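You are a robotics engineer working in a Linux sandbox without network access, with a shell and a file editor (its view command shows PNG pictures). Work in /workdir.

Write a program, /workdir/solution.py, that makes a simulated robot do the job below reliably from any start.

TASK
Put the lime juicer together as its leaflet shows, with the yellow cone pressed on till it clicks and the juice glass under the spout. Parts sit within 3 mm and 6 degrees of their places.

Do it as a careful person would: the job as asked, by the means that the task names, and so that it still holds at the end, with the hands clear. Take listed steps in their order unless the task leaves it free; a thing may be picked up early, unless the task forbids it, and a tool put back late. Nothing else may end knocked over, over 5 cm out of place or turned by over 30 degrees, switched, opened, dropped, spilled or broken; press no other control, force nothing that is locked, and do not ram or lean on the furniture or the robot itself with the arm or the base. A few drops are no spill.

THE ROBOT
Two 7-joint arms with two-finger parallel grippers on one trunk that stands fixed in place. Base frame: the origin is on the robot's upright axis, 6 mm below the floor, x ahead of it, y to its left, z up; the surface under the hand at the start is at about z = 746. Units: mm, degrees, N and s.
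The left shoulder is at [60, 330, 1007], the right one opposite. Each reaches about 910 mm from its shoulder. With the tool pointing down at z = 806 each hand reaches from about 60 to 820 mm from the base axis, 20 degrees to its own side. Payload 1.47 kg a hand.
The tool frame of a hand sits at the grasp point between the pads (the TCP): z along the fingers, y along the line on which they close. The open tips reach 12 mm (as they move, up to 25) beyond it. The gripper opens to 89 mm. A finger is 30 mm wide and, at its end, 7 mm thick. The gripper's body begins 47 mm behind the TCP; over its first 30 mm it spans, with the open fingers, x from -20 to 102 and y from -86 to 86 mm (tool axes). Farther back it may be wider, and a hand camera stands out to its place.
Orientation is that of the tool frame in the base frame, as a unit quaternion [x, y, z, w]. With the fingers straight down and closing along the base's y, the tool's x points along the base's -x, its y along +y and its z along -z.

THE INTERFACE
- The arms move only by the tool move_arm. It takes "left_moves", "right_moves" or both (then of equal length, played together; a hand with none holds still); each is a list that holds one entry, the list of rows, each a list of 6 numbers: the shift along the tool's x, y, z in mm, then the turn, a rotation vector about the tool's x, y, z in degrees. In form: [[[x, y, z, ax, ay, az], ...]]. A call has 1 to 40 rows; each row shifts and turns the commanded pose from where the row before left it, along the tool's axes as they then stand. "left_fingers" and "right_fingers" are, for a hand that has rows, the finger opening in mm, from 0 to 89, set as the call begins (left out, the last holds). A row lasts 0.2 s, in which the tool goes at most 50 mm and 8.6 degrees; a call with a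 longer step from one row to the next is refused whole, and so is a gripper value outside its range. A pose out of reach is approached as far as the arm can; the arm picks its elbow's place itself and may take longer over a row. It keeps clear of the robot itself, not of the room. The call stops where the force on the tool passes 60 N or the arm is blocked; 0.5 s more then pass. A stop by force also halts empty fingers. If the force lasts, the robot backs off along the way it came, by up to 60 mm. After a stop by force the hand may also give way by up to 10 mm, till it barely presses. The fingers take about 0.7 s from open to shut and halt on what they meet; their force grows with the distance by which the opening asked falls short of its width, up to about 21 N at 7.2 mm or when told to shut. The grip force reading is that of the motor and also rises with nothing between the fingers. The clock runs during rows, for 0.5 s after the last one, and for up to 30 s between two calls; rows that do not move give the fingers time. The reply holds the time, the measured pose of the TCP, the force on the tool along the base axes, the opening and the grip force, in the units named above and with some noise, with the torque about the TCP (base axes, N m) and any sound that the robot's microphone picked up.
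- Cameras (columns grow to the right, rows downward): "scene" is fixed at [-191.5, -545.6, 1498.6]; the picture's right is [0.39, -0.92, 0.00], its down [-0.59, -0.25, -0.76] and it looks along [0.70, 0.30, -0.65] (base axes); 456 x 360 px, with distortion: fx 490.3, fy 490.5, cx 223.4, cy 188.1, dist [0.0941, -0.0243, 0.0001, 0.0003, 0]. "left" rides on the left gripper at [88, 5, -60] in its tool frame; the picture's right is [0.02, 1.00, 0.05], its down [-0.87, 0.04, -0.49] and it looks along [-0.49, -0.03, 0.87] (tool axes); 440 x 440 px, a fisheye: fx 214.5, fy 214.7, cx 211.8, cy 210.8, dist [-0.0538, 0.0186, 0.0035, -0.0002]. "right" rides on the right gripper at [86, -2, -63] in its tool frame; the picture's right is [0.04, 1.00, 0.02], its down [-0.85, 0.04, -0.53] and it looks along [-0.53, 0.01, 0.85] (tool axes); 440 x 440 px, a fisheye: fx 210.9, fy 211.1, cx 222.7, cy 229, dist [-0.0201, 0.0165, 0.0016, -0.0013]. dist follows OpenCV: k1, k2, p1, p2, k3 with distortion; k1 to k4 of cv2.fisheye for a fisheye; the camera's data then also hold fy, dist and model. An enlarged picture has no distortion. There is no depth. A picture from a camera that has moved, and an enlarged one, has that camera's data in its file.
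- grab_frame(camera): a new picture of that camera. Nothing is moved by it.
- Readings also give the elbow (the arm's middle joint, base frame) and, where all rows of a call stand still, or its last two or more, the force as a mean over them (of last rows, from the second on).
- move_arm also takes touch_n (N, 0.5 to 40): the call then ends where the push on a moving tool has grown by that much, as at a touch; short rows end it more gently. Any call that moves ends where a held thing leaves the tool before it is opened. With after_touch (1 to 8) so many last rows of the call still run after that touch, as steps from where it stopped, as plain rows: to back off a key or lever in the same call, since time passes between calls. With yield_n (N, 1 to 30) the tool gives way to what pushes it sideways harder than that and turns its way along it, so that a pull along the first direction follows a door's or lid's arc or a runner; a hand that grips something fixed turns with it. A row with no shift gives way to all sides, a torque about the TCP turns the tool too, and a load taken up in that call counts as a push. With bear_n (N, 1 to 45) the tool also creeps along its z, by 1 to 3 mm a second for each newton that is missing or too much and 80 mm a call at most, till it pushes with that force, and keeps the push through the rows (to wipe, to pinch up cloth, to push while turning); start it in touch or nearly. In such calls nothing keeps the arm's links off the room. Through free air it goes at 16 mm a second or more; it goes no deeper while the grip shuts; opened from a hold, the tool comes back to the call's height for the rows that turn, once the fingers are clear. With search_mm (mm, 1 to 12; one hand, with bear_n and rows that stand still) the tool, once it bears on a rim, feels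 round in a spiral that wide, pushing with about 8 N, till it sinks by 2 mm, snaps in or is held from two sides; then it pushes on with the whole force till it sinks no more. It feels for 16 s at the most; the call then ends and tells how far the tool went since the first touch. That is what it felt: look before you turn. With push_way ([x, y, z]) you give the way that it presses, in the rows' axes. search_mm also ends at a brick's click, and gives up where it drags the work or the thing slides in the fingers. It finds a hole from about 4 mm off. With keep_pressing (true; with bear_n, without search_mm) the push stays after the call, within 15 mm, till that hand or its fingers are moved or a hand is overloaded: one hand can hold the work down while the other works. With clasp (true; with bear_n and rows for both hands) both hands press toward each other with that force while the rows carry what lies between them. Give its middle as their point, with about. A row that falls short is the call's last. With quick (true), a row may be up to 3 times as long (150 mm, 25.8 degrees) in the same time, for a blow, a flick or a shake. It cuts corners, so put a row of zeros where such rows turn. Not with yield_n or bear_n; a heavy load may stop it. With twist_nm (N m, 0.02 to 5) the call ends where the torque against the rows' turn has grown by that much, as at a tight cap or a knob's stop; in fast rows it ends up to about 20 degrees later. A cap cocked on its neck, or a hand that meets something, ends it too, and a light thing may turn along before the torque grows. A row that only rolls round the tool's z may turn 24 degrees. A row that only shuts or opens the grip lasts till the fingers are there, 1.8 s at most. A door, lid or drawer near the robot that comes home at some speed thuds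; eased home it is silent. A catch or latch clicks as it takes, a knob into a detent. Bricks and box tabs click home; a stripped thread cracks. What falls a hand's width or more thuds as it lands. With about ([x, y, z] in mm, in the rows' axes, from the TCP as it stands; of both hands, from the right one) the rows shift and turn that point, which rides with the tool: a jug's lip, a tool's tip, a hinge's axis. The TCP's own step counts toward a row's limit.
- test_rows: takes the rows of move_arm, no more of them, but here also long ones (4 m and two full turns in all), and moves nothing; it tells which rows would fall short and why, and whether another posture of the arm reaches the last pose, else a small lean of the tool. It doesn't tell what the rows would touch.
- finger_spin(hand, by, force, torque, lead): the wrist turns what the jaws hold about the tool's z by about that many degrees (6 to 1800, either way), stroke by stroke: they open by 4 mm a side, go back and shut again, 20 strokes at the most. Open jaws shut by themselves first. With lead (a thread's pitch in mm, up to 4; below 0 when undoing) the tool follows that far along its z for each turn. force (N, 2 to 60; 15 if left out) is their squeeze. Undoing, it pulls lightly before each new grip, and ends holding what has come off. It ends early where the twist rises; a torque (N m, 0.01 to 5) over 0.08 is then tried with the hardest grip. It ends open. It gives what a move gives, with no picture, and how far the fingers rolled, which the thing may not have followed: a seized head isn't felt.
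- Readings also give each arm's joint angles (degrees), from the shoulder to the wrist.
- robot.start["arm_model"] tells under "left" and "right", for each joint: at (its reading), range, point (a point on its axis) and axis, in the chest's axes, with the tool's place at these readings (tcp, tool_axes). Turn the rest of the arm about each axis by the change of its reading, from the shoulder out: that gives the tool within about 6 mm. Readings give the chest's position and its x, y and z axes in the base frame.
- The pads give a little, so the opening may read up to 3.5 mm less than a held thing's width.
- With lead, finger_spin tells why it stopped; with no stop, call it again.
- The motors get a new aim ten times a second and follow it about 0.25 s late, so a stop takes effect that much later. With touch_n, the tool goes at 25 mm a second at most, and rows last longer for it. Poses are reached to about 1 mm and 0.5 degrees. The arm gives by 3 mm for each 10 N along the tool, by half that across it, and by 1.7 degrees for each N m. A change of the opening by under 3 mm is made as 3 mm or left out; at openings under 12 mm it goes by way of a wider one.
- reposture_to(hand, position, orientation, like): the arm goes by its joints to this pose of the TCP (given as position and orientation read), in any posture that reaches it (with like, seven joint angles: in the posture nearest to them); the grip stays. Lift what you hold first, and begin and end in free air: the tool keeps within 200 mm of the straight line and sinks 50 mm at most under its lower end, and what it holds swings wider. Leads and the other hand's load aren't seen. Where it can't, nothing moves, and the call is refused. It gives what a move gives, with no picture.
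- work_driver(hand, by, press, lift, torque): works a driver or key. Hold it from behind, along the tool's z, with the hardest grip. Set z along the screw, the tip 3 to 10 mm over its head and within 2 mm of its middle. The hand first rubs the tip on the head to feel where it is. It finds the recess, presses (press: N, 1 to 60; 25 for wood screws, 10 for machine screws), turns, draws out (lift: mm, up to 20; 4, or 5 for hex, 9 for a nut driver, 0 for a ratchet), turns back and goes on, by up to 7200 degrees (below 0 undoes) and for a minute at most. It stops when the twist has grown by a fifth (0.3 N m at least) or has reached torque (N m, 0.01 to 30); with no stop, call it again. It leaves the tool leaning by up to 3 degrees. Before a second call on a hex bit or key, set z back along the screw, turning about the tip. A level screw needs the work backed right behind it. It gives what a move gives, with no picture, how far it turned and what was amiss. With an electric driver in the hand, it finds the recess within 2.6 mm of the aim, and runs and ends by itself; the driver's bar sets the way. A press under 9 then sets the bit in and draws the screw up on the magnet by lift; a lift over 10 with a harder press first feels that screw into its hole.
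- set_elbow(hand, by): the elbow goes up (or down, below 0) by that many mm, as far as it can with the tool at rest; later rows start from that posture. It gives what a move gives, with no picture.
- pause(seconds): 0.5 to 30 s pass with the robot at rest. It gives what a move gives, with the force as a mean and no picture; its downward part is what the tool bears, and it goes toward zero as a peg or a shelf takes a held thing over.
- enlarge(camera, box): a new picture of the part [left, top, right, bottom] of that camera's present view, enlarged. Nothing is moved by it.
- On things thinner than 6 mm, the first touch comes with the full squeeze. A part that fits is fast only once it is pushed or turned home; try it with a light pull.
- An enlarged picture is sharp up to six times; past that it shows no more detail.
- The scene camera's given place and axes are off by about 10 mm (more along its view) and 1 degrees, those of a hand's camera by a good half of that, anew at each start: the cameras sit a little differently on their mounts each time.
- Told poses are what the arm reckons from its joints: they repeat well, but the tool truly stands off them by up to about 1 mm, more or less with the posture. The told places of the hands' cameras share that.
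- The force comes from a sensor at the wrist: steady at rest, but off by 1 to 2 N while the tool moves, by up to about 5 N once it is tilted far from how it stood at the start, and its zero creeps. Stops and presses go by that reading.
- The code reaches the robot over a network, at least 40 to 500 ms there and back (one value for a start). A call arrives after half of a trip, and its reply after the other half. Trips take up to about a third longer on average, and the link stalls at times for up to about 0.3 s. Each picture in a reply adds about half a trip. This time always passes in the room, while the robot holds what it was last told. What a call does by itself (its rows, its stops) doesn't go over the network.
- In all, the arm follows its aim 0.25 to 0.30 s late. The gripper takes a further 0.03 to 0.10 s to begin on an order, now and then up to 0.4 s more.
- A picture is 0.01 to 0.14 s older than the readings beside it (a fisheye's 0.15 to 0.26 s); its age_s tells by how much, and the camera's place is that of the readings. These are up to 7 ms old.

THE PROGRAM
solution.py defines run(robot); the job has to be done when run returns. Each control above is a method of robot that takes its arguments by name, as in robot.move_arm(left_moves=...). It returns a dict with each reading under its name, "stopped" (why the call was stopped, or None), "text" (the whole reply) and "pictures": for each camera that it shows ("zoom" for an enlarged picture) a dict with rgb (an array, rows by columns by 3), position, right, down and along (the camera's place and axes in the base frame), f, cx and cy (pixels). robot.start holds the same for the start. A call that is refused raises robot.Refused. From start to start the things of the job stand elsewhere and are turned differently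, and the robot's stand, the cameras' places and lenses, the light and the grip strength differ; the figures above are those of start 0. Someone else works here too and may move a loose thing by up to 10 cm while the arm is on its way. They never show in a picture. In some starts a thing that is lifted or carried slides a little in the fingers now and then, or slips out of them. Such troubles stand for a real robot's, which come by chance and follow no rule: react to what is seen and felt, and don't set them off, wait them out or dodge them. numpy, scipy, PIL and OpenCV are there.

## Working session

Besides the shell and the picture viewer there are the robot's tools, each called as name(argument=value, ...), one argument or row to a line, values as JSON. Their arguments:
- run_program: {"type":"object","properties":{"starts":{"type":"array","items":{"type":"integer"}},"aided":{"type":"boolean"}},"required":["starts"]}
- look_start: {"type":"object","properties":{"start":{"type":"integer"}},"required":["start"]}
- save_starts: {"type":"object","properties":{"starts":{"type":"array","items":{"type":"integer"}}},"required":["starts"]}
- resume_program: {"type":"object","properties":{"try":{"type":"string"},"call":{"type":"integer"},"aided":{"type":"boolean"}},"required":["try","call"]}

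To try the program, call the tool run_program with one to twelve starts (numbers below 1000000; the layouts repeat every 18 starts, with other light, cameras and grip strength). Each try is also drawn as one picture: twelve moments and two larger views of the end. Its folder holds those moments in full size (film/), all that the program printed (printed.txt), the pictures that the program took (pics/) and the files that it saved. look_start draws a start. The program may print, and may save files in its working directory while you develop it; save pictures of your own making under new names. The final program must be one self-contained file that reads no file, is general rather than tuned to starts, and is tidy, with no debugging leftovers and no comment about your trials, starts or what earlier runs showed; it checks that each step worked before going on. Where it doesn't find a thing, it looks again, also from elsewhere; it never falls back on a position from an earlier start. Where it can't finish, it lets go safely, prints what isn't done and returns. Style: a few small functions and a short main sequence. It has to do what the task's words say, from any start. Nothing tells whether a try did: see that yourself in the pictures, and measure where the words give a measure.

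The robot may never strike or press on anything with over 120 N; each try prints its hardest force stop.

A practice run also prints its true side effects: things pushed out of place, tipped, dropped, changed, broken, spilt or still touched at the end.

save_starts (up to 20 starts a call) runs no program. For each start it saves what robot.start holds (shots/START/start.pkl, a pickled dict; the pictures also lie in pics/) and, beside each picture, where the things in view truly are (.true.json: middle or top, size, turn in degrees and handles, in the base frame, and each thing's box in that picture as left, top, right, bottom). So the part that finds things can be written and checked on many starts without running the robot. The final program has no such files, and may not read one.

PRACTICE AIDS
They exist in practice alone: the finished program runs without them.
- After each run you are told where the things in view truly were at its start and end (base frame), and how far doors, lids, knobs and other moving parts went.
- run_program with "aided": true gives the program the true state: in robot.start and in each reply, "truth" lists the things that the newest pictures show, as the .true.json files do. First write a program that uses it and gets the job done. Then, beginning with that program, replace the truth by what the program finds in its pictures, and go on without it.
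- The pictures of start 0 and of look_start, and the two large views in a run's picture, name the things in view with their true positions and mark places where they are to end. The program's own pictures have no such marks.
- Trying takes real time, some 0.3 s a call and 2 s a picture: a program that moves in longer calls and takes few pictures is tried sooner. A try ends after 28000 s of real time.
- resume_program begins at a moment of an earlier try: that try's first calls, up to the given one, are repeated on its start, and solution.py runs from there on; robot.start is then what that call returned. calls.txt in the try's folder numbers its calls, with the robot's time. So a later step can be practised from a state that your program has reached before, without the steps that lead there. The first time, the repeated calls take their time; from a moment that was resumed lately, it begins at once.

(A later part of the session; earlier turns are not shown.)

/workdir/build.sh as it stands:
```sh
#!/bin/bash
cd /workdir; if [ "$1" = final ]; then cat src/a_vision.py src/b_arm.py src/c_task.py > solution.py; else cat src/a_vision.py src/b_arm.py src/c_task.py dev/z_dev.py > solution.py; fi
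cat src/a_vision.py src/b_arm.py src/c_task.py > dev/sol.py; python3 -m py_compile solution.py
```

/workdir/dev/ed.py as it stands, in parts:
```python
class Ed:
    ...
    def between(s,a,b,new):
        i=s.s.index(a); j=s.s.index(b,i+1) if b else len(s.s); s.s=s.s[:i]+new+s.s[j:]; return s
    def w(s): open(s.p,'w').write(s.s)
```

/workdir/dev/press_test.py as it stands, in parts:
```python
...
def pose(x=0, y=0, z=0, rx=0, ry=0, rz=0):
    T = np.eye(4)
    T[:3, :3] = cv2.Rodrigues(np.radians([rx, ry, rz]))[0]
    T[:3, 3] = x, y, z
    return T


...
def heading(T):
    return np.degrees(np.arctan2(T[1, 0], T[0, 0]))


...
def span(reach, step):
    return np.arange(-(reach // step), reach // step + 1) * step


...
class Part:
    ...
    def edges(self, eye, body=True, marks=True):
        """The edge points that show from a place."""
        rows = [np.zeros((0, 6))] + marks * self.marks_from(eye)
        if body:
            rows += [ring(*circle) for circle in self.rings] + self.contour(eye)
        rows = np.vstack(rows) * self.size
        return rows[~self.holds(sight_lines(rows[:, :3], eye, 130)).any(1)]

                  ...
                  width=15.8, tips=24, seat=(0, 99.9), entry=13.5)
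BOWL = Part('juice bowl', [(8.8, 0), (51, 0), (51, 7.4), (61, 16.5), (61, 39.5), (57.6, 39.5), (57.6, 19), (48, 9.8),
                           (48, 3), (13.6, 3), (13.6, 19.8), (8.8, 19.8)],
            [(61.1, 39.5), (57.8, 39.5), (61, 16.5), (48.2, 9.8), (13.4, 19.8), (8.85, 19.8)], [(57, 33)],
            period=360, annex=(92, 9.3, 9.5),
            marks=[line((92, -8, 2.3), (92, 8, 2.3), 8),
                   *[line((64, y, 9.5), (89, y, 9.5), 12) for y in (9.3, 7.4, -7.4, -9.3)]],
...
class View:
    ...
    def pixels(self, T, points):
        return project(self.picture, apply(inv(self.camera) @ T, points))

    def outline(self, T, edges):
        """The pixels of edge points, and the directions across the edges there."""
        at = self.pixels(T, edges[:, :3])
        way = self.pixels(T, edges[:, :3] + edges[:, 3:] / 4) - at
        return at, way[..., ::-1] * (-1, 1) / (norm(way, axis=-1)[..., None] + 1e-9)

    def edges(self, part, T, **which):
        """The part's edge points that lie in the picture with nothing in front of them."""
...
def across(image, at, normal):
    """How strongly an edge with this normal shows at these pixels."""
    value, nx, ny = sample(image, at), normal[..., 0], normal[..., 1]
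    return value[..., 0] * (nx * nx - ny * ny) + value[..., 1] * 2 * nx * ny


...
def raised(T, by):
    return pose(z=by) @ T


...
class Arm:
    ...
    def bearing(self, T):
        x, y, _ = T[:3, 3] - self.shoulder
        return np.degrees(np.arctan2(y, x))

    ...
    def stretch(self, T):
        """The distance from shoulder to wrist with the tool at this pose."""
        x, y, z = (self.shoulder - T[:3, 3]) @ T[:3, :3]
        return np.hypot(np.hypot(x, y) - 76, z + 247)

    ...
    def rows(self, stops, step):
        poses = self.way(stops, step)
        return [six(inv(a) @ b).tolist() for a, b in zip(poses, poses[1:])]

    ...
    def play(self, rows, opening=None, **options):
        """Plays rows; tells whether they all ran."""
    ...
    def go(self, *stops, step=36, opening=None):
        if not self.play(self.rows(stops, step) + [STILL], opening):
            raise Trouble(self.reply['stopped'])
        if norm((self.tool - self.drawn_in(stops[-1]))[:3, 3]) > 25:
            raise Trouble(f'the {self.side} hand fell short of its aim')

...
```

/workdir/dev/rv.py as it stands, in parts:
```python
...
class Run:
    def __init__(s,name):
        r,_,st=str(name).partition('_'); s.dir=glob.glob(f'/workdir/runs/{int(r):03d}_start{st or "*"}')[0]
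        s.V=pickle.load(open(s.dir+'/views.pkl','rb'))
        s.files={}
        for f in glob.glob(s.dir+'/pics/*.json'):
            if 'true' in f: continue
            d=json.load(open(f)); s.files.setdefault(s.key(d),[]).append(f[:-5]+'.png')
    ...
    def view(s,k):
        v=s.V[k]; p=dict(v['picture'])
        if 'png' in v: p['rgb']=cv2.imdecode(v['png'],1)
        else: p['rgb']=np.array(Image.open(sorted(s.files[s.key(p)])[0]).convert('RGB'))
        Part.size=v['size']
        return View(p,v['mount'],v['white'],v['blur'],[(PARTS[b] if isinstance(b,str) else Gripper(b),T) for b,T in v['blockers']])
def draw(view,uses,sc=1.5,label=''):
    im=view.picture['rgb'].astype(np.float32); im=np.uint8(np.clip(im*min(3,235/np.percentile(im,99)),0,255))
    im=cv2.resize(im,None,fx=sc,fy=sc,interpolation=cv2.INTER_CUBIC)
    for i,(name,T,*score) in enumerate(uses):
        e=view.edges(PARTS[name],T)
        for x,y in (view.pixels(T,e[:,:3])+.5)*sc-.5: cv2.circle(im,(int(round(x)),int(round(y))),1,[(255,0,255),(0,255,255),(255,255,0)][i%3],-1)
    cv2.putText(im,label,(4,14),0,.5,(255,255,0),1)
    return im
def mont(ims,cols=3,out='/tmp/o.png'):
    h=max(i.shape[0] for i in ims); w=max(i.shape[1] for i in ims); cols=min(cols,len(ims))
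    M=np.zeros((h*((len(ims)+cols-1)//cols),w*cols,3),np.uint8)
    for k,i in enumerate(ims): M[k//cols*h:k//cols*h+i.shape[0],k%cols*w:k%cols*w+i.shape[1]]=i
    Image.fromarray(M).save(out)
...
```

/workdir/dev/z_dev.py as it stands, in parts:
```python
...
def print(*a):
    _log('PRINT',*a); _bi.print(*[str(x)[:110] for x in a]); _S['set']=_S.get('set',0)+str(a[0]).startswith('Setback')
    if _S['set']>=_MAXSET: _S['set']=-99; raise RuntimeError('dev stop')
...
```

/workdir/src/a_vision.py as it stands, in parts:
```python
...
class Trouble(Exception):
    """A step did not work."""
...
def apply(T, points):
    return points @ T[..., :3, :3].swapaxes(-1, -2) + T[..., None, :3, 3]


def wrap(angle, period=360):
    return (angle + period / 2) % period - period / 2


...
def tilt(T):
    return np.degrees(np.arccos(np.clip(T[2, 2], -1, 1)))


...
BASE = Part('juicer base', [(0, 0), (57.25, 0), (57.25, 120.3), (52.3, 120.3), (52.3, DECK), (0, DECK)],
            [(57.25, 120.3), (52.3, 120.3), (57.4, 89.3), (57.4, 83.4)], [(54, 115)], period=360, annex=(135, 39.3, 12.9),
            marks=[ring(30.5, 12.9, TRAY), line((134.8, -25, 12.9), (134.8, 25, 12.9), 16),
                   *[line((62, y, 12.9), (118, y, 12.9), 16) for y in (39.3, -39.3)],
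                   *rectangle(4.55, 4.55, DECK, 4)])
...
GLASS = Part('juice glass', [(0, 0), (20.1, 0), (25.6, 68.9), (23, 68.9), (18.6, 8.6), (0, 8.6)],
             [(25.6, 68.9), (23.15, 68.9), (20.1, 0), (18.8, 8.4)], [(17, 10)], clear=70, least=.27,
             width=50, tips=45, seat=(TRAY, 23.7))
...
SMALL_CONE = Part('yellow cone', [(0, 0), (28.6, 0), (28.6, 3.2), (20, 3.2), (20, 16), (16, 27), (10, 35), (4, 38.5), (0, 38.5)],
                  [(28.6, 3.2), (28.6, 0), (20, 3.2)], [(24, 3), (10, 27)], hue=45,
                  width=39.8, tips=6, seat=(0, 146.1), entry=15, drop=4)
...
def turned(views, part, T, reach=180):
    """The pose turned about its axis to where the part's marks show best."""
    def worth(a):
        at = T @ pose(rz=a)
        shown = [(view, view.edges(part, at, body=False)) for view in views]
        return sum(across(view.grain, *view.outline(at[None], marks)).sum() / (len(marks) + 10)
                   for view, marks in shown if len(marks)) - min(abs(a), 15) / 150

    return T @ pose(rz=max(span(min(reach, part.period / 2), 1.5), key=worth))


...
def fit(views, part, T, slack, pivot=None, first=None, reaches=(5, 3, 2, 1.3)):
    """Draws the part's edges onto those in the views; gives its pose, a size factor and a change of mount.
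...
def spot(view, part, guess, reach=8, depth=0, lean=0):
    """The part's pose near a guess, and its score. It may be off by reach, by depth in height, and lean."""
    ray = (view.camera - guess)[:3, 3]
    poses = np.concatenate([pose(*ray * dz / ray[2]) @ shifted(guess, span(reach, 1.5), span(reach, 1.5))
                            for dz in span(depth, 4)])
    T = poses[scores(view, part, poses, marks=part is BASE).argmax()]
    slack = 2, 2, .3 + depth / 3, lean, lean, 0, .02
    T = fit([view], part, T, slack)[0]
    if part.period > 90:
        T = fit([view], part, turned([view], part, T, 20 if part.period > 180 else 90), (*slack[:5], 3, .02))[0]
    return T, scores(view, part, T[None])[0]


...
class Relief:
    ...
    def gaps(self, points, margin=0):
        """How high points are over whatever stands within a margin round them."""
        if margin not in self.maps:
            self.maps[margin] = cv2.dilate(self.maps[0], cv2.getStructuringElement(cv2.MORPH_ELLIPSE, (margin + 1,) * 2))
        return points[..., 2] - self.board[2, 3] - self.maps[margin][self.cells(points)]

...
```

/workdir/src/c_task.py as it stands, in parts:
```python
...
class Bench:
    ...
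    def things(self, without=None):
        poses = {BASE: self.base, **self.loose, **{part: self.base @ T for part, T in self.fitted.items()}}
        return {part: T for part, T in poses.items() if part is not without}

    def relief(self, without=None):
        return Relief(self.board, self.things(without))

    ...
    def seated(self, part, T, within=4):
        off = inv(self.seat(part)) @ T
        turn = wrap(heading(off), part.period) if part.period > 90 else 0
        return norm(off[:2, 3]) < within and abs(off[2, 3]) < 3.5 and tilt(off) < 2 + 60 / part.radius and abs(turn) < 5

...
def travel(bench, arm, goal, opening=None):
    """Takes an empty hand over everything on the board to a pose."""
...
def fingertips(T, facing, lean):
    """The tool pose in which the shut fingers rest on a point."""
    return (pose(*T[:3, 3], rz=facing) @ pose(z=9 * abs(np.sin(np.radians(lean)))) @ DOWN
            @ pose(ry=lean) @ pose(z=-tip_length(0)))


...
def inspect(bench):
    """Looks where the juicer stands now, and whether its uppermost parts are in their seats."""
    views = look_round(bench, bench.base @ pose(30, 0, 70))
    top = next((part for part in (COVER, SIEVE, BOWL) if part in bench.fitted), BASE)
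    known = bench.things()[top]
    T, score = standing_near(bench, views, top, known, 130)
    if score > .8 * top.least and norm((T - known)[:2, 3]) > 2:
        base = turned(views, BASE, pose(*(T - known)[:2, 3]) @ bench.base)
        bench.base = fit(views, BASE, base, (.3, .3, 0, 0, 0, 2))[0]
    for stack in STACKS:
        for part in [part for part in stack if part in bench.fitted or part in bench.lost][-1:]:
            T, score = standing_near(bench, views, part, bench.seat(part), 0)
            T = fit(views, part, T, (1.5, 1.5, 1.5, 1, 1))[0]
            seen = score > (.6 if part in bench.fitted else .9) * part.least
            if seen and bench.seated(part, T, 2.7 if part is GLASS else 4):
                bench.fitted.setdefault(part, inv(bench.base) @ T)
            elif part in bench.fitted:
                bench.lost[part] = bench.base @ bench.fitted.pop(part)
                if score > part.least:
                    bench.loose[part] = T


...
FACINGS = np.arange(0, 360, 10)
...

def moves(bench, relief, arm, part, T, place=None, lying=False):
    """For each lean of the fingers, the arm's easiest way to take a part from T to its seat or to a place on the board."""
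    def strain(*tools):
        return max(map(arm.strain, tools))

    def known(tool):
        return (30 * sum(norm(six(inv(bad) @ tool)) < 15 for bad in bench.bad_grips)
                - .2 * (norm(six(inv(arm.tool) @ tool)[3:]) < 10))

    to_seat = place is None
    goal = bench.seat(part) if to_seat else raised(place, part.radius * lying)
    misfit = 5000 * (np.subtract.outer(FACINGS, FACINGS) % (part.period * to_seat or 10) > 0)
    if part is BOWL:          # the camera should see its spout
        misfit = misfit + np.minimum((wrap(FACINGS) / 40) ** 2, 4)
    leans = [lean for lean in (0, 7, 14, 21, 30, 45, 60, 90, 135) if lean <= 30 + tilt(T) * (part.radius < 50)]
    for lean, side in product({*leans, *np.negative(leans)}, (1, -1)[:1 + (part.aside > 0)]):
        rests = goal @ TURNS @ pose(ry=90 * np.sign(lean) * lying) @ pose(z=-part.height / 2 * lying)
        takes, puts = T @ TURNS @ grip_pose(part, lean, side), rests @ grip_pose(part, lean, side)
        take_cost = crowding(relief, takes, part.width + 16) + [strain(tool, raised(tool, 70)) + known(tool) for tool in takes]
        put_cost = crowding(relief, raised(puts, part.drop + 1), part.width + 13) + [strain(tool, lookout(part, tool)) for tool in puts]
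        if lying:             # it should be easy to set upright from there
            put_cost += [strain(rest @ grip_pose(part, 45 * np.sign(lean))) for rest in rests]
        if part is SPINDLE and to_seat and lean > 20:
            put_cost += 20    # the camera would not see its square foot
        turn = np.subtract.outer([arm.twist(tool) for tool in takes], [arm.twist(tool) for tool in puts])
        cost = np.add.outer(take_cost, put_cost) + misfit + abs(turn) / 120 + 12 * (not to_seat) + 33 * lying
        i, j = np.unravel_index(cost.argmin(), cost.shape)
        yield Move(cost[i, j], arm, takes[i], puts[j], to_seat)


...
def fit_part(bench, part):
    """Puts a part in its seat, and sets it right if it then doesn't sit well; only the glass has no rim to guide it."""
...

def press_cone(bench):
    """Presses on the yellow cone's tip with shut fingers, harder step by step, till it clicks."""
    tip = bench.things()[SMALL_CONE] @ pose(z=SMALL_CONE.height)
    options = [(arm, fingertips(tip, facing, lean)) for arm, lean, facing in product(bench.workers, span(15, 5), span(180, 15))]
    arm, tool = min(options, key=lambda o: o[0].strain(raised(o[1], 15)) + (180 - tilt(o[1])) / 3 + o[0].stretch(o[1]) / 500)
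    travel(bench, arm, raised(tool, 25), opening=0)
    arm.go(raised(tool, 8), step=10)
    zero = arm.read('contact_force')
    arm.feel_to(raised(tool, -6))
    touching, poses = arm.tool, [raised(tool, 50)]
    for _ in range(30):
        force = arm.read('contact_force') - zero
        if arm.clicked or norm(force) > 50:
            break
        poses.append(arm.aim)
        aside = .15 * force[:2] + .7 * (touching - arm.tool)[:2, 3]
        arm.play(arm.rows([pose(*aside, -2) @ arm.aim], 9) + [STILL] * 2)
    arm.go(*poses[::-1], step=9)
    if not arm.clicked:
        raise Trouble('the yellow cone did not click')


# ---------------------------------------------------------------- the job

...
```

View /tmp/o.png

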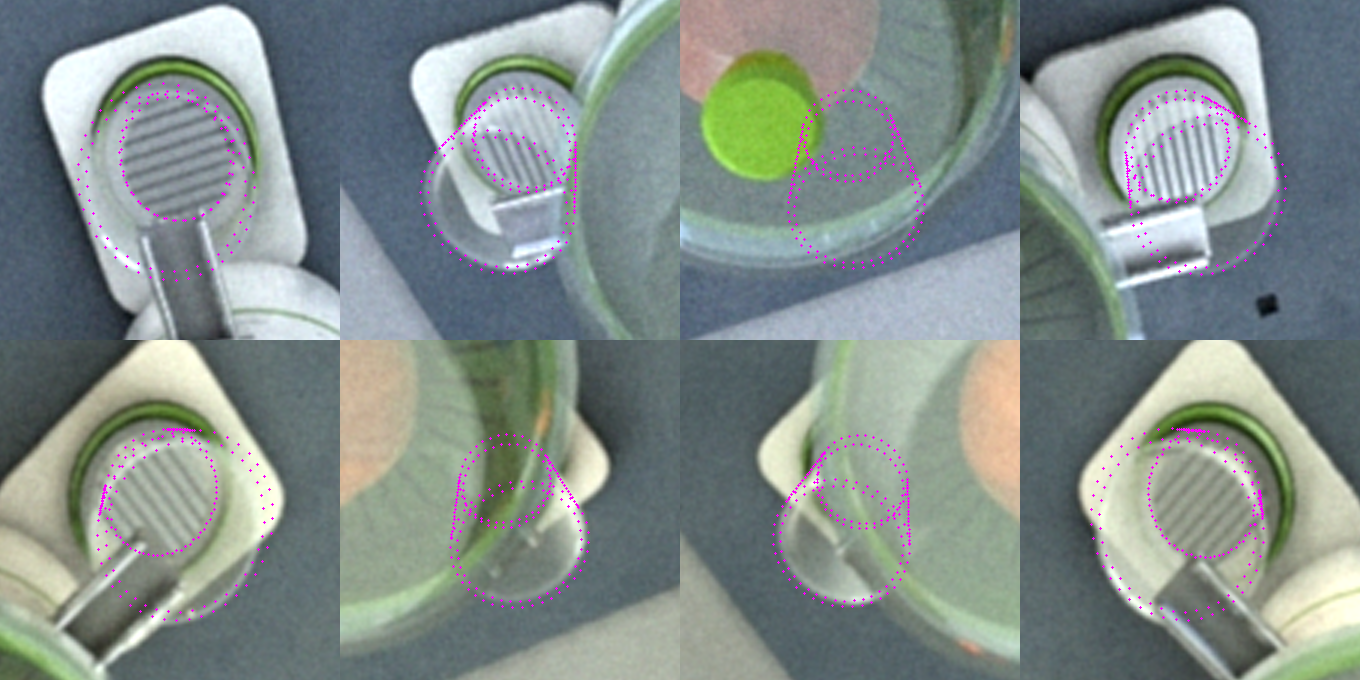

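```bash
cd /workdir && awk -F'[][ ]' '$2>=48 && $2<=57 || $2>=66 && $2<=74 || $2>=97 && $2<=116' runs/019_start8/log.txt | cut -c1-170
```

```text
[48 127s]  spot drip cup v16 score 0.94 [ 534.3 -173.1  740.3] h11.3 t0.0 ERR [ 0.3 -0.1  0.9] yaw 0.0 truetilt 0
[49 128s]    mv r 2 [530.6, -176.4, 790.8] F [0.1, -0.3, 0.6] o 74.0 j [12, 15, 5, 134, 14, 17, -37] e [186, -298, 1273]
[50 130s]    mv r 8 [530.8, -176.3, 773.0] F [0.0, -0.2, 0.4] o 74.0 j [11, 18, 6, 134, 15, 14, -38] e [200, -295, 1268]
[51 132s]    mv r 3 [530.7, -176.4, 773.0] F [0.0, -0.2, 0.4] o 56.4 j [11, 18, 6, 134, 15, 14, -38] e [200, -295, 1268]
[52 136s]    mv r 13 [530.7, -79.5, 856.7] F [-0.1, -0.2, 0.4] o 56.4 j [23, 12, 4, 125, -3, 27, 4] e [162, -280, 1282]
[53 136s]  spot juicer base v17 score 0.84 [654.4 -19.6 740.3] h-154.8 t0.0 ERR [0.1 0.4 0.8] yaw 0.2 truetilt 0
[54 138s]    mv r 5 [564.9, -62.9, 805.0] F [-0.3, -0.3, 0.4] o 56.4 j [24, 24, 3, 118, -4, 23, 5] e [213, -257, 1252]
[56 140s]    mv r 16 [564.1, -63.4, 826.3] F [0.0, 0.0, 0.2] o 0.0 j [24, 21, 3, 118, -4, 26, 6] e [201, -262, 1259]
[56 140s] EVENT ['stopped in row 4 (right hand): the held thing left the tool; the commanded pose is now the measured one']
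[56 140s] PRINT Setback: stopped in row 4 (right hand): the held thing left the tool; the commanded pose is now the measured one.
[57 142s]    mv r 5 [564.5, -63.5, 942.4] F [0.1, -0.2, 0.7] o 0.0 j [23, 11, 5, 112, -2, 42, 4] e [157, -282, 1285]
[66 156s]  search juicer base  v19.. 0.90 cpu 5 [654.2 -20.4 740.3] h-154.6 t0.0 ERR [-0.1 -0.4  0.8] yaw 0.4 truetilt 0
[66 156s]  search drip cup  v19.. 0.81 cpu 0 [568.9 -60.5 746. ] h-154.6 t0.0 ERR [-0.1 -0.5  0.6] yaw 0.0 truetilt 0
[66 156s] INSPECT drip cup v19 0.81 [568.9 -60.5 746. ] h-154.6 t0.0 ERR [-0.1 -0.5  0.6] yaw 0.0 truetilt 0
[66 156s]  seated drip cup [ 0.4 -0.2 -1.5] t0.2
[66 156s] PLAN drip grid right cost 3.9 | psi -49 lean 14 str 607 | psi 28 lean 14 str 445 crowd [0.  0.5]
[67 166s]    mv r rep [755.0, -250.5, 942.7] F [0.0, 0.0, 0.5] o 88.8 j [11, 42, -3, 62, -9, 66, 55] e [291, -285, 1187]
[68 168s]    mv r 6 [775.0, -247.8, 815.3] F [-0.3, 0.1, 0.7] o 65.9 j [11, 54, -3, 63, -10, 54, 57] e [324, -279, 1135]
[69 168s]  spot drip grid v23 score 0.90 [ 777.7 -249.6  740.2] h-76.5 t0.0 ERR [-0.3  0.4  1. ] yaw -0.5 truetilt 0
[70 170s]    mv r 2 [774.4, -246.8, 790.4] F [-0.4, -0.4, 0.7] o 65.9 j [12, 57, -4, 62, -9, 53, 61] e [329, -275, 1122]
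[71 172s]    mv r 7 [774.4, -246.5, 773.3] F [0.1, -0.2, 0.0] o 65.9 j [12, 58, -4, 62, -9, 51, 62] e [331, -273, 1114]
[72 174s]    mv r 3 [774.6, -246.4, 773.8] F [0.0, -0.1, 0.4] o 48.3 j [12, 58, -4, 62, -9, 51, 62] e [331, -273, 1114]
[73 176s]    mv r 22 [746.7, -228.9, 866.0] F [-0.2, -0.2, 0.8] o 0.0 j [11, 42, 0, 75, -12, 52, 52] e [292, -285, 1185]
[73 176s] EVENT ['stopped in row 9 (right hand): the held thing left the tool; the commanded pose is now the measured one']
[73 176s] PRINT Setback: stopped in row 9 (right hand): the held thing left the tool; the commanded pose is now the measured one.
[74 178s]    mv r 4 [746.8, -228.7, 943.2] F [0.0, 0.0, 0.6] o 0.0 j [11, 39, 0, 68, -11, 62, 50] e [282, -286, 1199]
[98 252s]    mv r rep [711.5, -255.0, 942.1] F [0.1, -0.4, 0.5] o 88.8 j [6, 40, 0, 64, 0, 75, 44] e [286, -304, 1198]
[100 255s]    mv r rep [711.7, -254.8, 942.4] F [0.1, -0.2, 0.2] o 88.8 j [7, 39, -1, 64, 1, 75, 134] e [286, -300, 1198]
[101 255s]  search drip grid  v32.. 0.88 cpu 1 [ 784.1 -246.8  740.3] h-75.0 t0.0 ERR [ 0.1 -0.8  1. ] yaw 0.0 truetilt 0
[101 255s] HUNT drip grid v32 0.88 [ 784.1 -246.8  740.3] h-75.0 t0.0 ERR [ 0.1 -0.8  1. ] yaw 0.0 truetilt 0
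[101 255s] PLAN drip grid right cost 4.9 | psi -42 lean 14 str 607 | psi 38 lean 14 str 452 crowd [0.  4.5]
[102 260s]    mv r rep [760.5, -246.9, 942.0] F [0.1, 0.0, 0.8] o 88.8 j [9, 42, 0, 63, -10, 64, 48] e [293, -290, 1188]
[103 262s]    mv r 6 [779.8, -244.2, 815.3] F [-0.2, -0.2, 0.4] o 65.9 j [10, 54, -1, 64, -11, 52, 50] e [324, -283, 1135]
[104 262s]  spot drip grid v36 score 0.89 [ 784.1 -246.3  740.3] h-75.2 t0.0 ERR [ 0.1 -0.3  1. ] yaw -0.2 truetilt 0
[105 264s]    mv r 2 [780.0, -244.5, 789.3] F [0.0, -0.1, 0.1] o 65.9 j [10, 56, -1, 64, -11, 49, 51] e [328, -282, 1125]
[106 266s]    mv r 7 [780.2, -243.7, 773.4] F [-0.5, -0.2, 0.5] o 65.9 j [10, 57, -1, 64, -11, 48, 51] e [332, -282, 1117]
[107 268s]    mv r 3 [780.3, -243.8, 773.7] F [-0.5, -0.3, 0.7] o 48.9 j [10, 57, -1, 64, -11, 48, 51] e [332, -283, 1118]
[108 273s]    mv r 22 [551.1, -99.5, 861.5] F [0.3, -0.2, 0.3] o 48.9 j [-10, 17, 34, 120, 0, 34, -43] e [193, -325, 1273]
[109 273s]  spot drip cup v37 score 0.95 [569.  -60.8 744.5] h-154.6 t0.2 ERR [ 0.  -0.8 -0.9] yaw 0.0 truetilt 0
[110 275s]    mv r 4 [567.1, -64.7, 815.3] F [0.3, -0.2, 0.4] o 48.9 j [-3, 28, 29, 114, -8, 30, -35] e [238, -312, 1244]
[111 275s]  in_hand drip grid v38 slid/firm/used [0.74, 0.73, 0.73] change [-0.7  0.1 -0.1 -0.  -0.1 -0. ] [568.7 -61.3 781.8] h25.3 t0.3 ERR [-0.3 -0.2  0.5] yaw 0.3 tru
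[112 277s]    mv r 4 [566.9, -64.3, 800.5] F [-0.2, 0.3, 0.6] o 48.9 j [-2, 29, 29, 115, -9, 27, -35] e [246, -312, 1237]
[113 279s]    mv r 10 [567.5, -64.7, 787.0] F [-0.3, -0.2, 0.7] o 48.9 j [-1, 31, 28, 115, -9, 26, -35] e [253, -312, 1233]
[113 279s]  lowered drip grid tries 1 [0.2 0.4 3.7]
[114 281s]    mv r 3 [567.5, -64.7, 787.0] F [-0.2, -0.1, 0.5] o 63.7 j [-1, 31, 28, 115, -9, 26, -35] e [253, -312, 1233]
[115 282s]    mv r 4 [566.9, -64.6, 821.7] F [0.1, -0.2, 0.1] o 63.7 j [-3, 27, 30, 114, -7, 30, -36] e [236, -315, 1247]
[116 282s]  spot drip grid v39 score 0.69 [569.9 -60.2 749.9] h26.2 t0.4 ERR [-0.1 -0.2  0.6] yaw 0.2 truetilt 0
[116 282s]  seated drip grid [-0.9 -0.1  0. ] t0.4
[116 282s] PLAN drive spindle right cost 0.5 | psi 20 lean 7 str 495 | psi 48 lean 7 str 585 crowd [0. 0.]
```

```bash
cd /workdir && ./build.sh && cd dev && export OMP_NUM_THREADS=1 && cat > t_turn.py <<'E'
from rv import *
import os
def truth(v,part):
    t=v['truth'][part.name]; c=np.array(t['centre'])-pose(rz=t['yaw']-90)[:3,0]*part.size*{'juicer base':38.9,'juice bowl':15.5}.get(part.name,0)
    return pose(*c-(0,0,part.height/2),rz=t['yaw']-90)
def curve(views,part,T):
    A=span(part.period/2,1.5); o=[]
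    for a in A:
        at=T@pose(rz=a); sh=[(v,v.edges(part,at,body=False)) for v in views]
        o.append([across(v.grain,*v.outline(at[None],m)).sum()/(len(m)+10) if len(m) else 0 for v,m in sh])
    return A,np.array(o)
for d in sorted(glob.glob('/workdir/runs/01[4-9]*')):
    if not os.path.exists(d+'/views.pkl'): continue
    R=Run(d[14:].replace('start',''))
    for part in (BOWL,):
        ks=[k for k,v in enumerate(R.V) if any(u[0]==part.name for u in v['uses'])]
        if len(ks)<4: continue
        for kk in ks[:4],ks[4:5]:
          if kk:
            try: views=[R.view(k) for k in kk]
            except Exception: continue
            T=[u for u in R.V[kk[0]]['uses'] if u[0]==part.name]; T=max(T,key=lambda u:u[2])[1]
            T=pose(*T[:3,3],rz=heading(truth(R.V[kk[-1]],part)))
            A,o=curve(views,part,T); w=o.sum(1); near=abs(A)<5
            print(d[14:],len(kk),f'true {w[near].max():.2f} at {A[near][w[near].argmax()]} other {w[abs(A)>20].max():.2f} at {A[abs(A)>20][w[abs(A)>20].argmax()]}',np.round(o[near][w[near].argmax()],2))
E
python3 t_turn.py
```

```text
014_start2 4 true 0.00 at 4.5 other 0.05 at 27.0 [ 0.    0.    0.   -0.01]
014_start2 1 true 0.33 at 0.0 other 0.14 at 31.5 [0.33]
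016_start3 4 true 1.21 at 0.0 other 0.34 at -76.5 [ 0.   -0.12  0.61  0.72]
016_start3 1 true 0.09 at 0.0 other 0.33 at -37.5 [0.09]
016_start5 4 true 1.04 at 0.0 other 0.18 at 106.5 [0.   0.   0.57 0.47]
016_start5 1 true 0.00 at -4.5 other 0.07 at -165.0 [0.]
017_start6 4 true -0.14 at 4.5 other 0.16 at 22.5 [ 0.   -0.04 -0.02 -0.08]
017_start7 4 true 1.67 at 0.0 other 0.76 at -97.5 [0.5  0.52 0.36 0.29]
017_start8 4 true 1.20 at 0.0 other 0.11 at 75.0 [0.   0.2  0.52 0.47]
018_start6 4 true -0.13 at 4.5 other 0.15 at 22.5 [ 0.   -0.02 -0.02 -0.08]
018_start6 1 true 0.00 at -4.5 other 0.10 at 78.0 [0.]
018_start7 4 true 1.63 at 0.0 other 0.74 at -99.0 [0.51 0.53 0.4  0.2 ]
018_start7 1 true 0.70 at 0.0 other 0.11 at -102.0 [0.7]
018_start8 4 true 1.18 at 0.0 other 0.07 at 76.5 [0.   0.2  0.48 0.51]
018_start8 1 true 0.76 at 0.0 other 0.09 at 21.0 [0.76]
019_start13 4 true -0.20 at -4.5 other 0.06 at -142.5 [ 0.02 -0.03 -0.05 -0.14]
019_start13 1 true 0.74 at 0.0 other 0.10 at -21.0 [0.74]
019_start15 4 true 0.31 at 0.0 other -0.04 at -178.5 [-0.06 -0.02  0.09  0.3 ]
019_start15 1 true 0.80 at 0.0 other 0.02 at 100.5 [0.8]
019_start8 4 true 1.23 at 0.0 other 0.06 at 75.0 [0.   0.16 0.53 0.53]
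019_start8 1 true 0.00 at -4.5 other 0.38 at -175.5 [0.]
```

```bash
cd /workdir/dev && export OMP_NUM_THREADS=1 && cat > g2.py <<'E'
from rv import *
def truth(v,part):
    t=v['truth'][part.name]; c=np.array(t['centre'])-pose(rz=t['yaw']-90)[:3,0]*part.size*{'juicer base':38.9,'juice bowl':15.5}.get(part.name,0)
    return pose(*c-(0,0,part.height/2),rz=t['yaw']-90)
ims=[]
for r in ('019_13','018_6','019_15'):
    R=Run(r)
    ks=[k for k,v in enumerate(R.V) if any(u[0]==BOWL.name for u in v['uses'])]
    for j in ks[1:4]:
        v=R.view(j); T=truth(R.V[j],BOWL)
        c=(v.pixels(T,np.array([[70,0,5.]]))[0]*5).astype(int)
        for u in ([],[(BOWL.name,T)]):
            im=draw(v,u,5); ims.append(np.pad(im,((200,200),(200,200),(0,0)))[c[1]+90:c[1]+310,c[0]+90:c[0]+310])
mont(ims,6)
E
python3 g2.py
```

```text
(no output)
```

View /tmp/o.png

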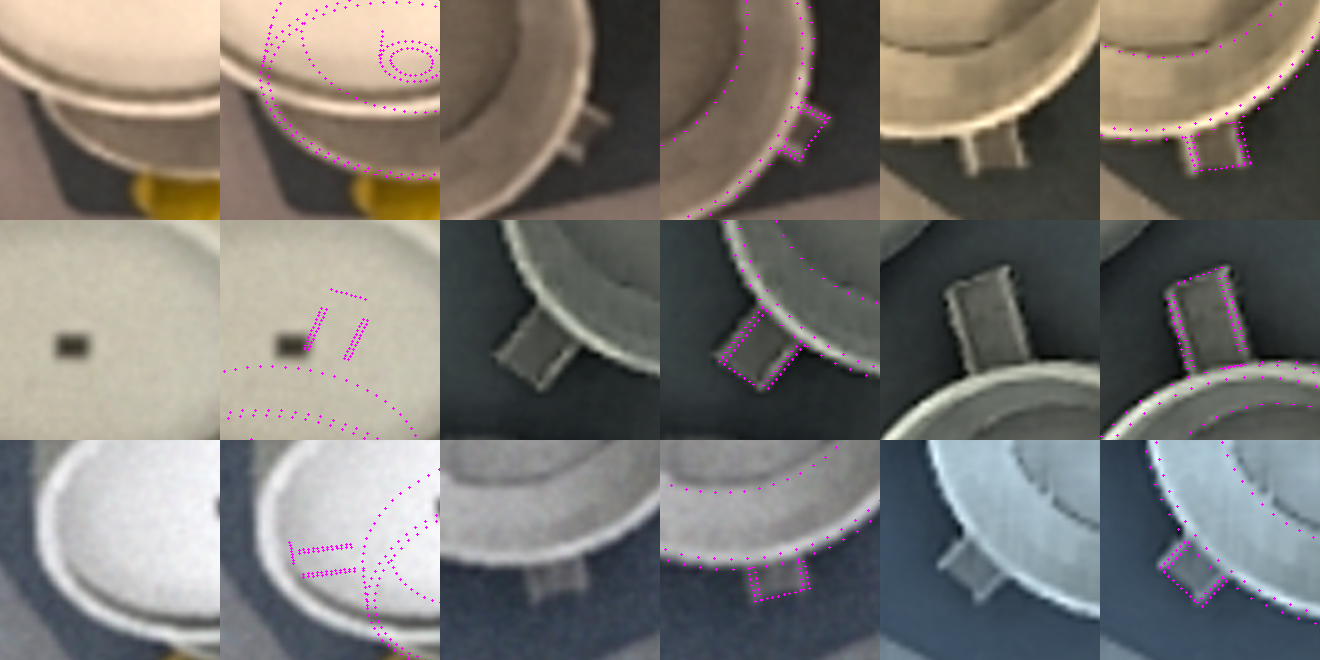

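```bash
cd /workdir/dev && export OMP_NUM_THREADS=1 && sed -i 's/T=max(T,key=lambda u:u\[2\])\[1\]/T=min(T,key=lambda u:norm((u[1]-truth(R.V[kk[-1]],part))[:3,3]))[1]/' t_turn.py && python3 t_turn.py | grep ' 4 true'
```

```text
014_start2 4 true 0.00 at 4.5 other 0.05 at 27.0 [ 0.    0.    0.   -0.01]
016_start3 4 true 1.21 at 0.0 other 0.34 at -76.5 [ 0.   -0.12  0.61  0.72]
016_start5 4 true 1.04 at 0.0 other 0.18 at 106.5 [0.   0.   0.57 0.47]
017_start6 4 true 1.07 at 0.0 other 0.22 at -45.0 [0.04 0.   0.4  0.63]
017_start7 4 true 1.67 at 0.0 other 0.76 at -97.5 [0.5  0.52 0.36 0.29]
017_start8 4 true 1.20 at 0.0 other 0.11 at 75.0 [0.   0.21 0.52 0.47]
018_start6 4 true 1.10 at 0.0 other 0.21 at -45.0 [ 0.04 -0.01  0.42  0.65]
018_start7 4 true 1.63 at 0.0 other 0.74 at -99.0 [0.51 0.53 0.4  0.2 ]
018_start8 4 true 1.18 at 0.0 other 0.07 at 76.5 [0.   0.2  0.48 0.5 ]
019_start13 4 true 0.38 at 0.0 other 0.36 at -49.5 [0.   0.   0.04 0.33]
019_start15 4 true 0.31 at 0.0 other -0.04 at -178.5 [-0.06 -0.02  0.09  0.3 ]
019_start8 4 true 1.23 at 0.0 other 0.06 at 75.0 [0.   0.17 0.53 0.53]
```

```bash
cd /workdir && cat dev/ed.py && python3 - <<'E'
import sys; sys.path.insert(0,'dev')
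from ed import Ed
Ed('src/a_vision.py').r('''    """The pose turned about its axis to where the part's marks show best."""''',
'''    """The pose turned about its axis to where the part's marks show best; if they show nowhere, to where they are hidden."""''').r(
'''return sum(across(view.grain, *view.outline(at[None], marks)).sum() / (len(marks) + 10)''',
'''return sum((across(view.grain, *view.outline(at[None], marks)) - .25).sum() / (len(marks) + 10)''').r(
'''20 if part.period > 180 else 90)''','''20 if part is BASE else 180)''').w()
Ed('src/c_task.py').r('''and abs(off[2, 3]) < 3.5 and''','''and -6 < off[2, 3] < 3.5 and''').r(
'''            T = fit(views, part, T, (1.5, 1.5, 1.5, 1, 1))[0]
''','''            if part is not GLASS:
                T = fit(views, part, T, (1.5, 1.5, 1.5, 1, 1))[0]
''').r('''bench.seated(part, T, 2.7 if part is GLASS else 4):''','''bench.seated(part, T, 5):''').r(
'''def moves(bench, relief''','''def blindness(relief, tools):
    """How far other things would block the camera's view of the fingers, a little over each of these poses."""
    points = apply(tools, np.linspace((87, 0, -90), (26, 0, -15), 12))
    return sum(cost * (relief.gaps(points, margin) < 0).any(1) for margin, cost in ((0, 10), (24, 3)))


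def moves(bench, relief''').r(
'''misfit = misfit + np.minimum((wrap(FACINGS) / 40) ** 2, 4)''','''misfit = misfit + (wrap(FACINGS) / 35) ** 2''').r(
'''        if lying:             # it should''','''        take_cost, put_cost = take_cost + blindness(relief, takes), put_cost + blindness(relief, puts)
        if lying:             # it should''').between('def press_cone(bench):','# ---------------------------------------------------------------- the job','''def press_cone(bench):
    """Presses on the yellow cone's tip with shut fingers, in short strokes of growing force, till it clicks."""
    def sunk(by):             # the arm gives way outward under the load, so it aims a little inward
        return pose(*-by / 4 * pose(rz=arm.bearing(tool))[:2, 0], -by) @ tool

    tip = bench.things()[SMALL_CONE] @ pose(z=SMALL_CONE.height)
    options = [(arm, fingertips(tip, facing, lean)) for arm, lean, facing in product(bench.workers, span(15, 5), span(180, 15))]
    arm, tool = min(options, key=lambda o: o[0].strain(raised(o[1], 15)) + (180 - tilt(o[1])) / 3 + o[0].stretch(o[1]) / 500)
    travel(bench, arm, raised(tool, 25), opening=0)
    for start, force in ((-5, 30), (-5, 40), (6, 40)):
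        if not arm.clicked:
            arm.go(sunk(-8), sunk(start), step=10)
            arm.play(arm.rows([sunk(55)], 5), touch_n=force)
    arm.go(raised(tool, 40), step=12)
    if not arm.clicked:
        raise Trouble('the yellow cone did not click')


''').r('''            press_cone(bench)
''','''            press_cone(bench)
            bench.loose[GLASS] = bench.base @ bench.fitted.pop(GLASS)  # the push may have shaken it off its place
            fit_part(bench, GLASS)
''').w()
E
grep -n -A3 'did not click' src/c_task.py | head; ./build.sh; cd dev; export OMP_NUM_THREADS=1; python3 t_hand.py 17 spindle bowl grid 2>&1 | tail -50 | cut -c1-200
```

```text
class Ed:
    def __init__(s,p): s.p='/workdir/'+p; s.s=open(s.p).read()
    def r(s,a,b,n=1):
        assert s.s.count(a)==n,(s.s.count(a),a); s.s=s.s.replace(a,b); return s
    def between(s,a,b,new):
        i=s.s.index(a); j=s.s.index(b,i+1) if b else len(s.s); s.s=s.s[:i]+new+s.s[j:]; return s
    def w(s): open(s.p,'w').write(s.s)
515:        raise Trouble('the yellow cone did not click')
516-
517-
518-# ---------------------------------------------------------------- the job
18 6 23 drip grid [0.83, 0.82, 0.82] [-0.3 -0.2  0.   0.  -0.1 -0. ] ERR [-0.   0.7 -0.9] yaw 0.5 tt 0
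18 7 62 drip grid [0.82, 0.78, 0.78] [ 0.6 -0.5 -0.   0.   0.  -0.1] ERR [-0.4  0.5  0.4] yaw 0.5 tt 0
18 7 66 drive spindle [0.79, 0.71, 0.8] [-0.6  0.9  1.2  0.1  0.4  3.3] ERR [-0.3  0.2 -0.3] yaw -2.7 tt 0
18 7 74 juice bowl [0.75, 0.75, 0.75] [ 0.1  0.6 -0.1  0.   0.   0.1] ERR [-0.6  0.  -0. ] yaw 0.2 tt 0
18 8 22 drip grid [0.66, 0.65, 0.65] [-0.6 -1.  -0.1 -0.1 -0.2  0.2] ERR [-0.6  0.1 -0.4] yaw -0.2 tt 0
18 8 27 drive spindle [0.78, 0.72, 0.78] [-1.4 -0.7  1.5 -1.2  0.8  5.8] ERR [-1.4 -0.7 -2. ] yaw 2.9 tt 0
18 8 38 juice bowl [0.62, 0.55, 0.61] [-0.3 -0.8  2.8  0.9 -0.4 -1.7] ERR [ 1.  -0.6  0.1] yaw 0.7 tt 0
19 13 23 drip grid the drip grid no longer sits in the fingers as it was taken [0.0, 0.0, 0.0]
19 13 30 drip grid [0.87, 0.68, 0.88] [-1.4  0.  -0.3 -0.3  0.3  0.4] ERR [-1.  -0.3 -1. ] yaw -0.2 tt 0
19 13 38 drive spindle [0.79, 0.79, 0.78] [-0.1 -0.  -0.1 -0.1  0.1  0.2] ERR [0.6 0.  0.6] yaw -4.6 tt 0
19 13 47 juice bowl [0.47, 0.46, 0.49] [ 0.  -0.2 -0.   0.   0.1 -1.9] ERR [-0.7 -0.3  0.5] yaw -48.2 tt 0
19 13 65 juice bowl [0.47, 0.47, 0.48] [ 0.5 -0.2 -0.   0.  -0.1 -2.4] ERR [-0.3 -0.   0.2] yaw -51.8 tt 0
19 15 23 drip grid [0.77, 0.78, 0.78] [-0.   0.   0.2  0.  -0.1 -0.1] ERR [ 0.9 -1.  -0.4] yaw 0.1 tt 0
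19 15 27 drive spindle [0.77, 0.77, 0.78] [-0.5  0.2  0.  -0.   0.1 -2.2] ERR [-0.5 -0.1 -1.4] yaw 2.0 tt 0
19 15 38 juice bowl [0.68, 0.68, 0.69] [-0.4 -0.4  0.  -0.   0.1  1.2] ERR [-0.4 -0.3 -1. ] yaw -0.6 tt 0
19 8 38 drip grid [0.74, 0.73, 0.73] [-0.7  0.1 -0.1 -0.  -0.1 -0. ] ERR [-0.3 -0.2  0.5] yaw 0.3 tt 0
19 8 42 drive spindle [0.73, 0.73, 0.75] [-0.2 -0.2 -0.1 -1.4  0.1 11.5] ERR [ 0.5 -0.4  0.5] yaw -2.3 tt 0
19 8 51 juice bowl [0.64, 0.64, 0.64] [-0.6 -0.1 -0.1 -0.   0.2 -0. ] ERR [1.  0.1 0.8] yaw -1.6 tt 0
```

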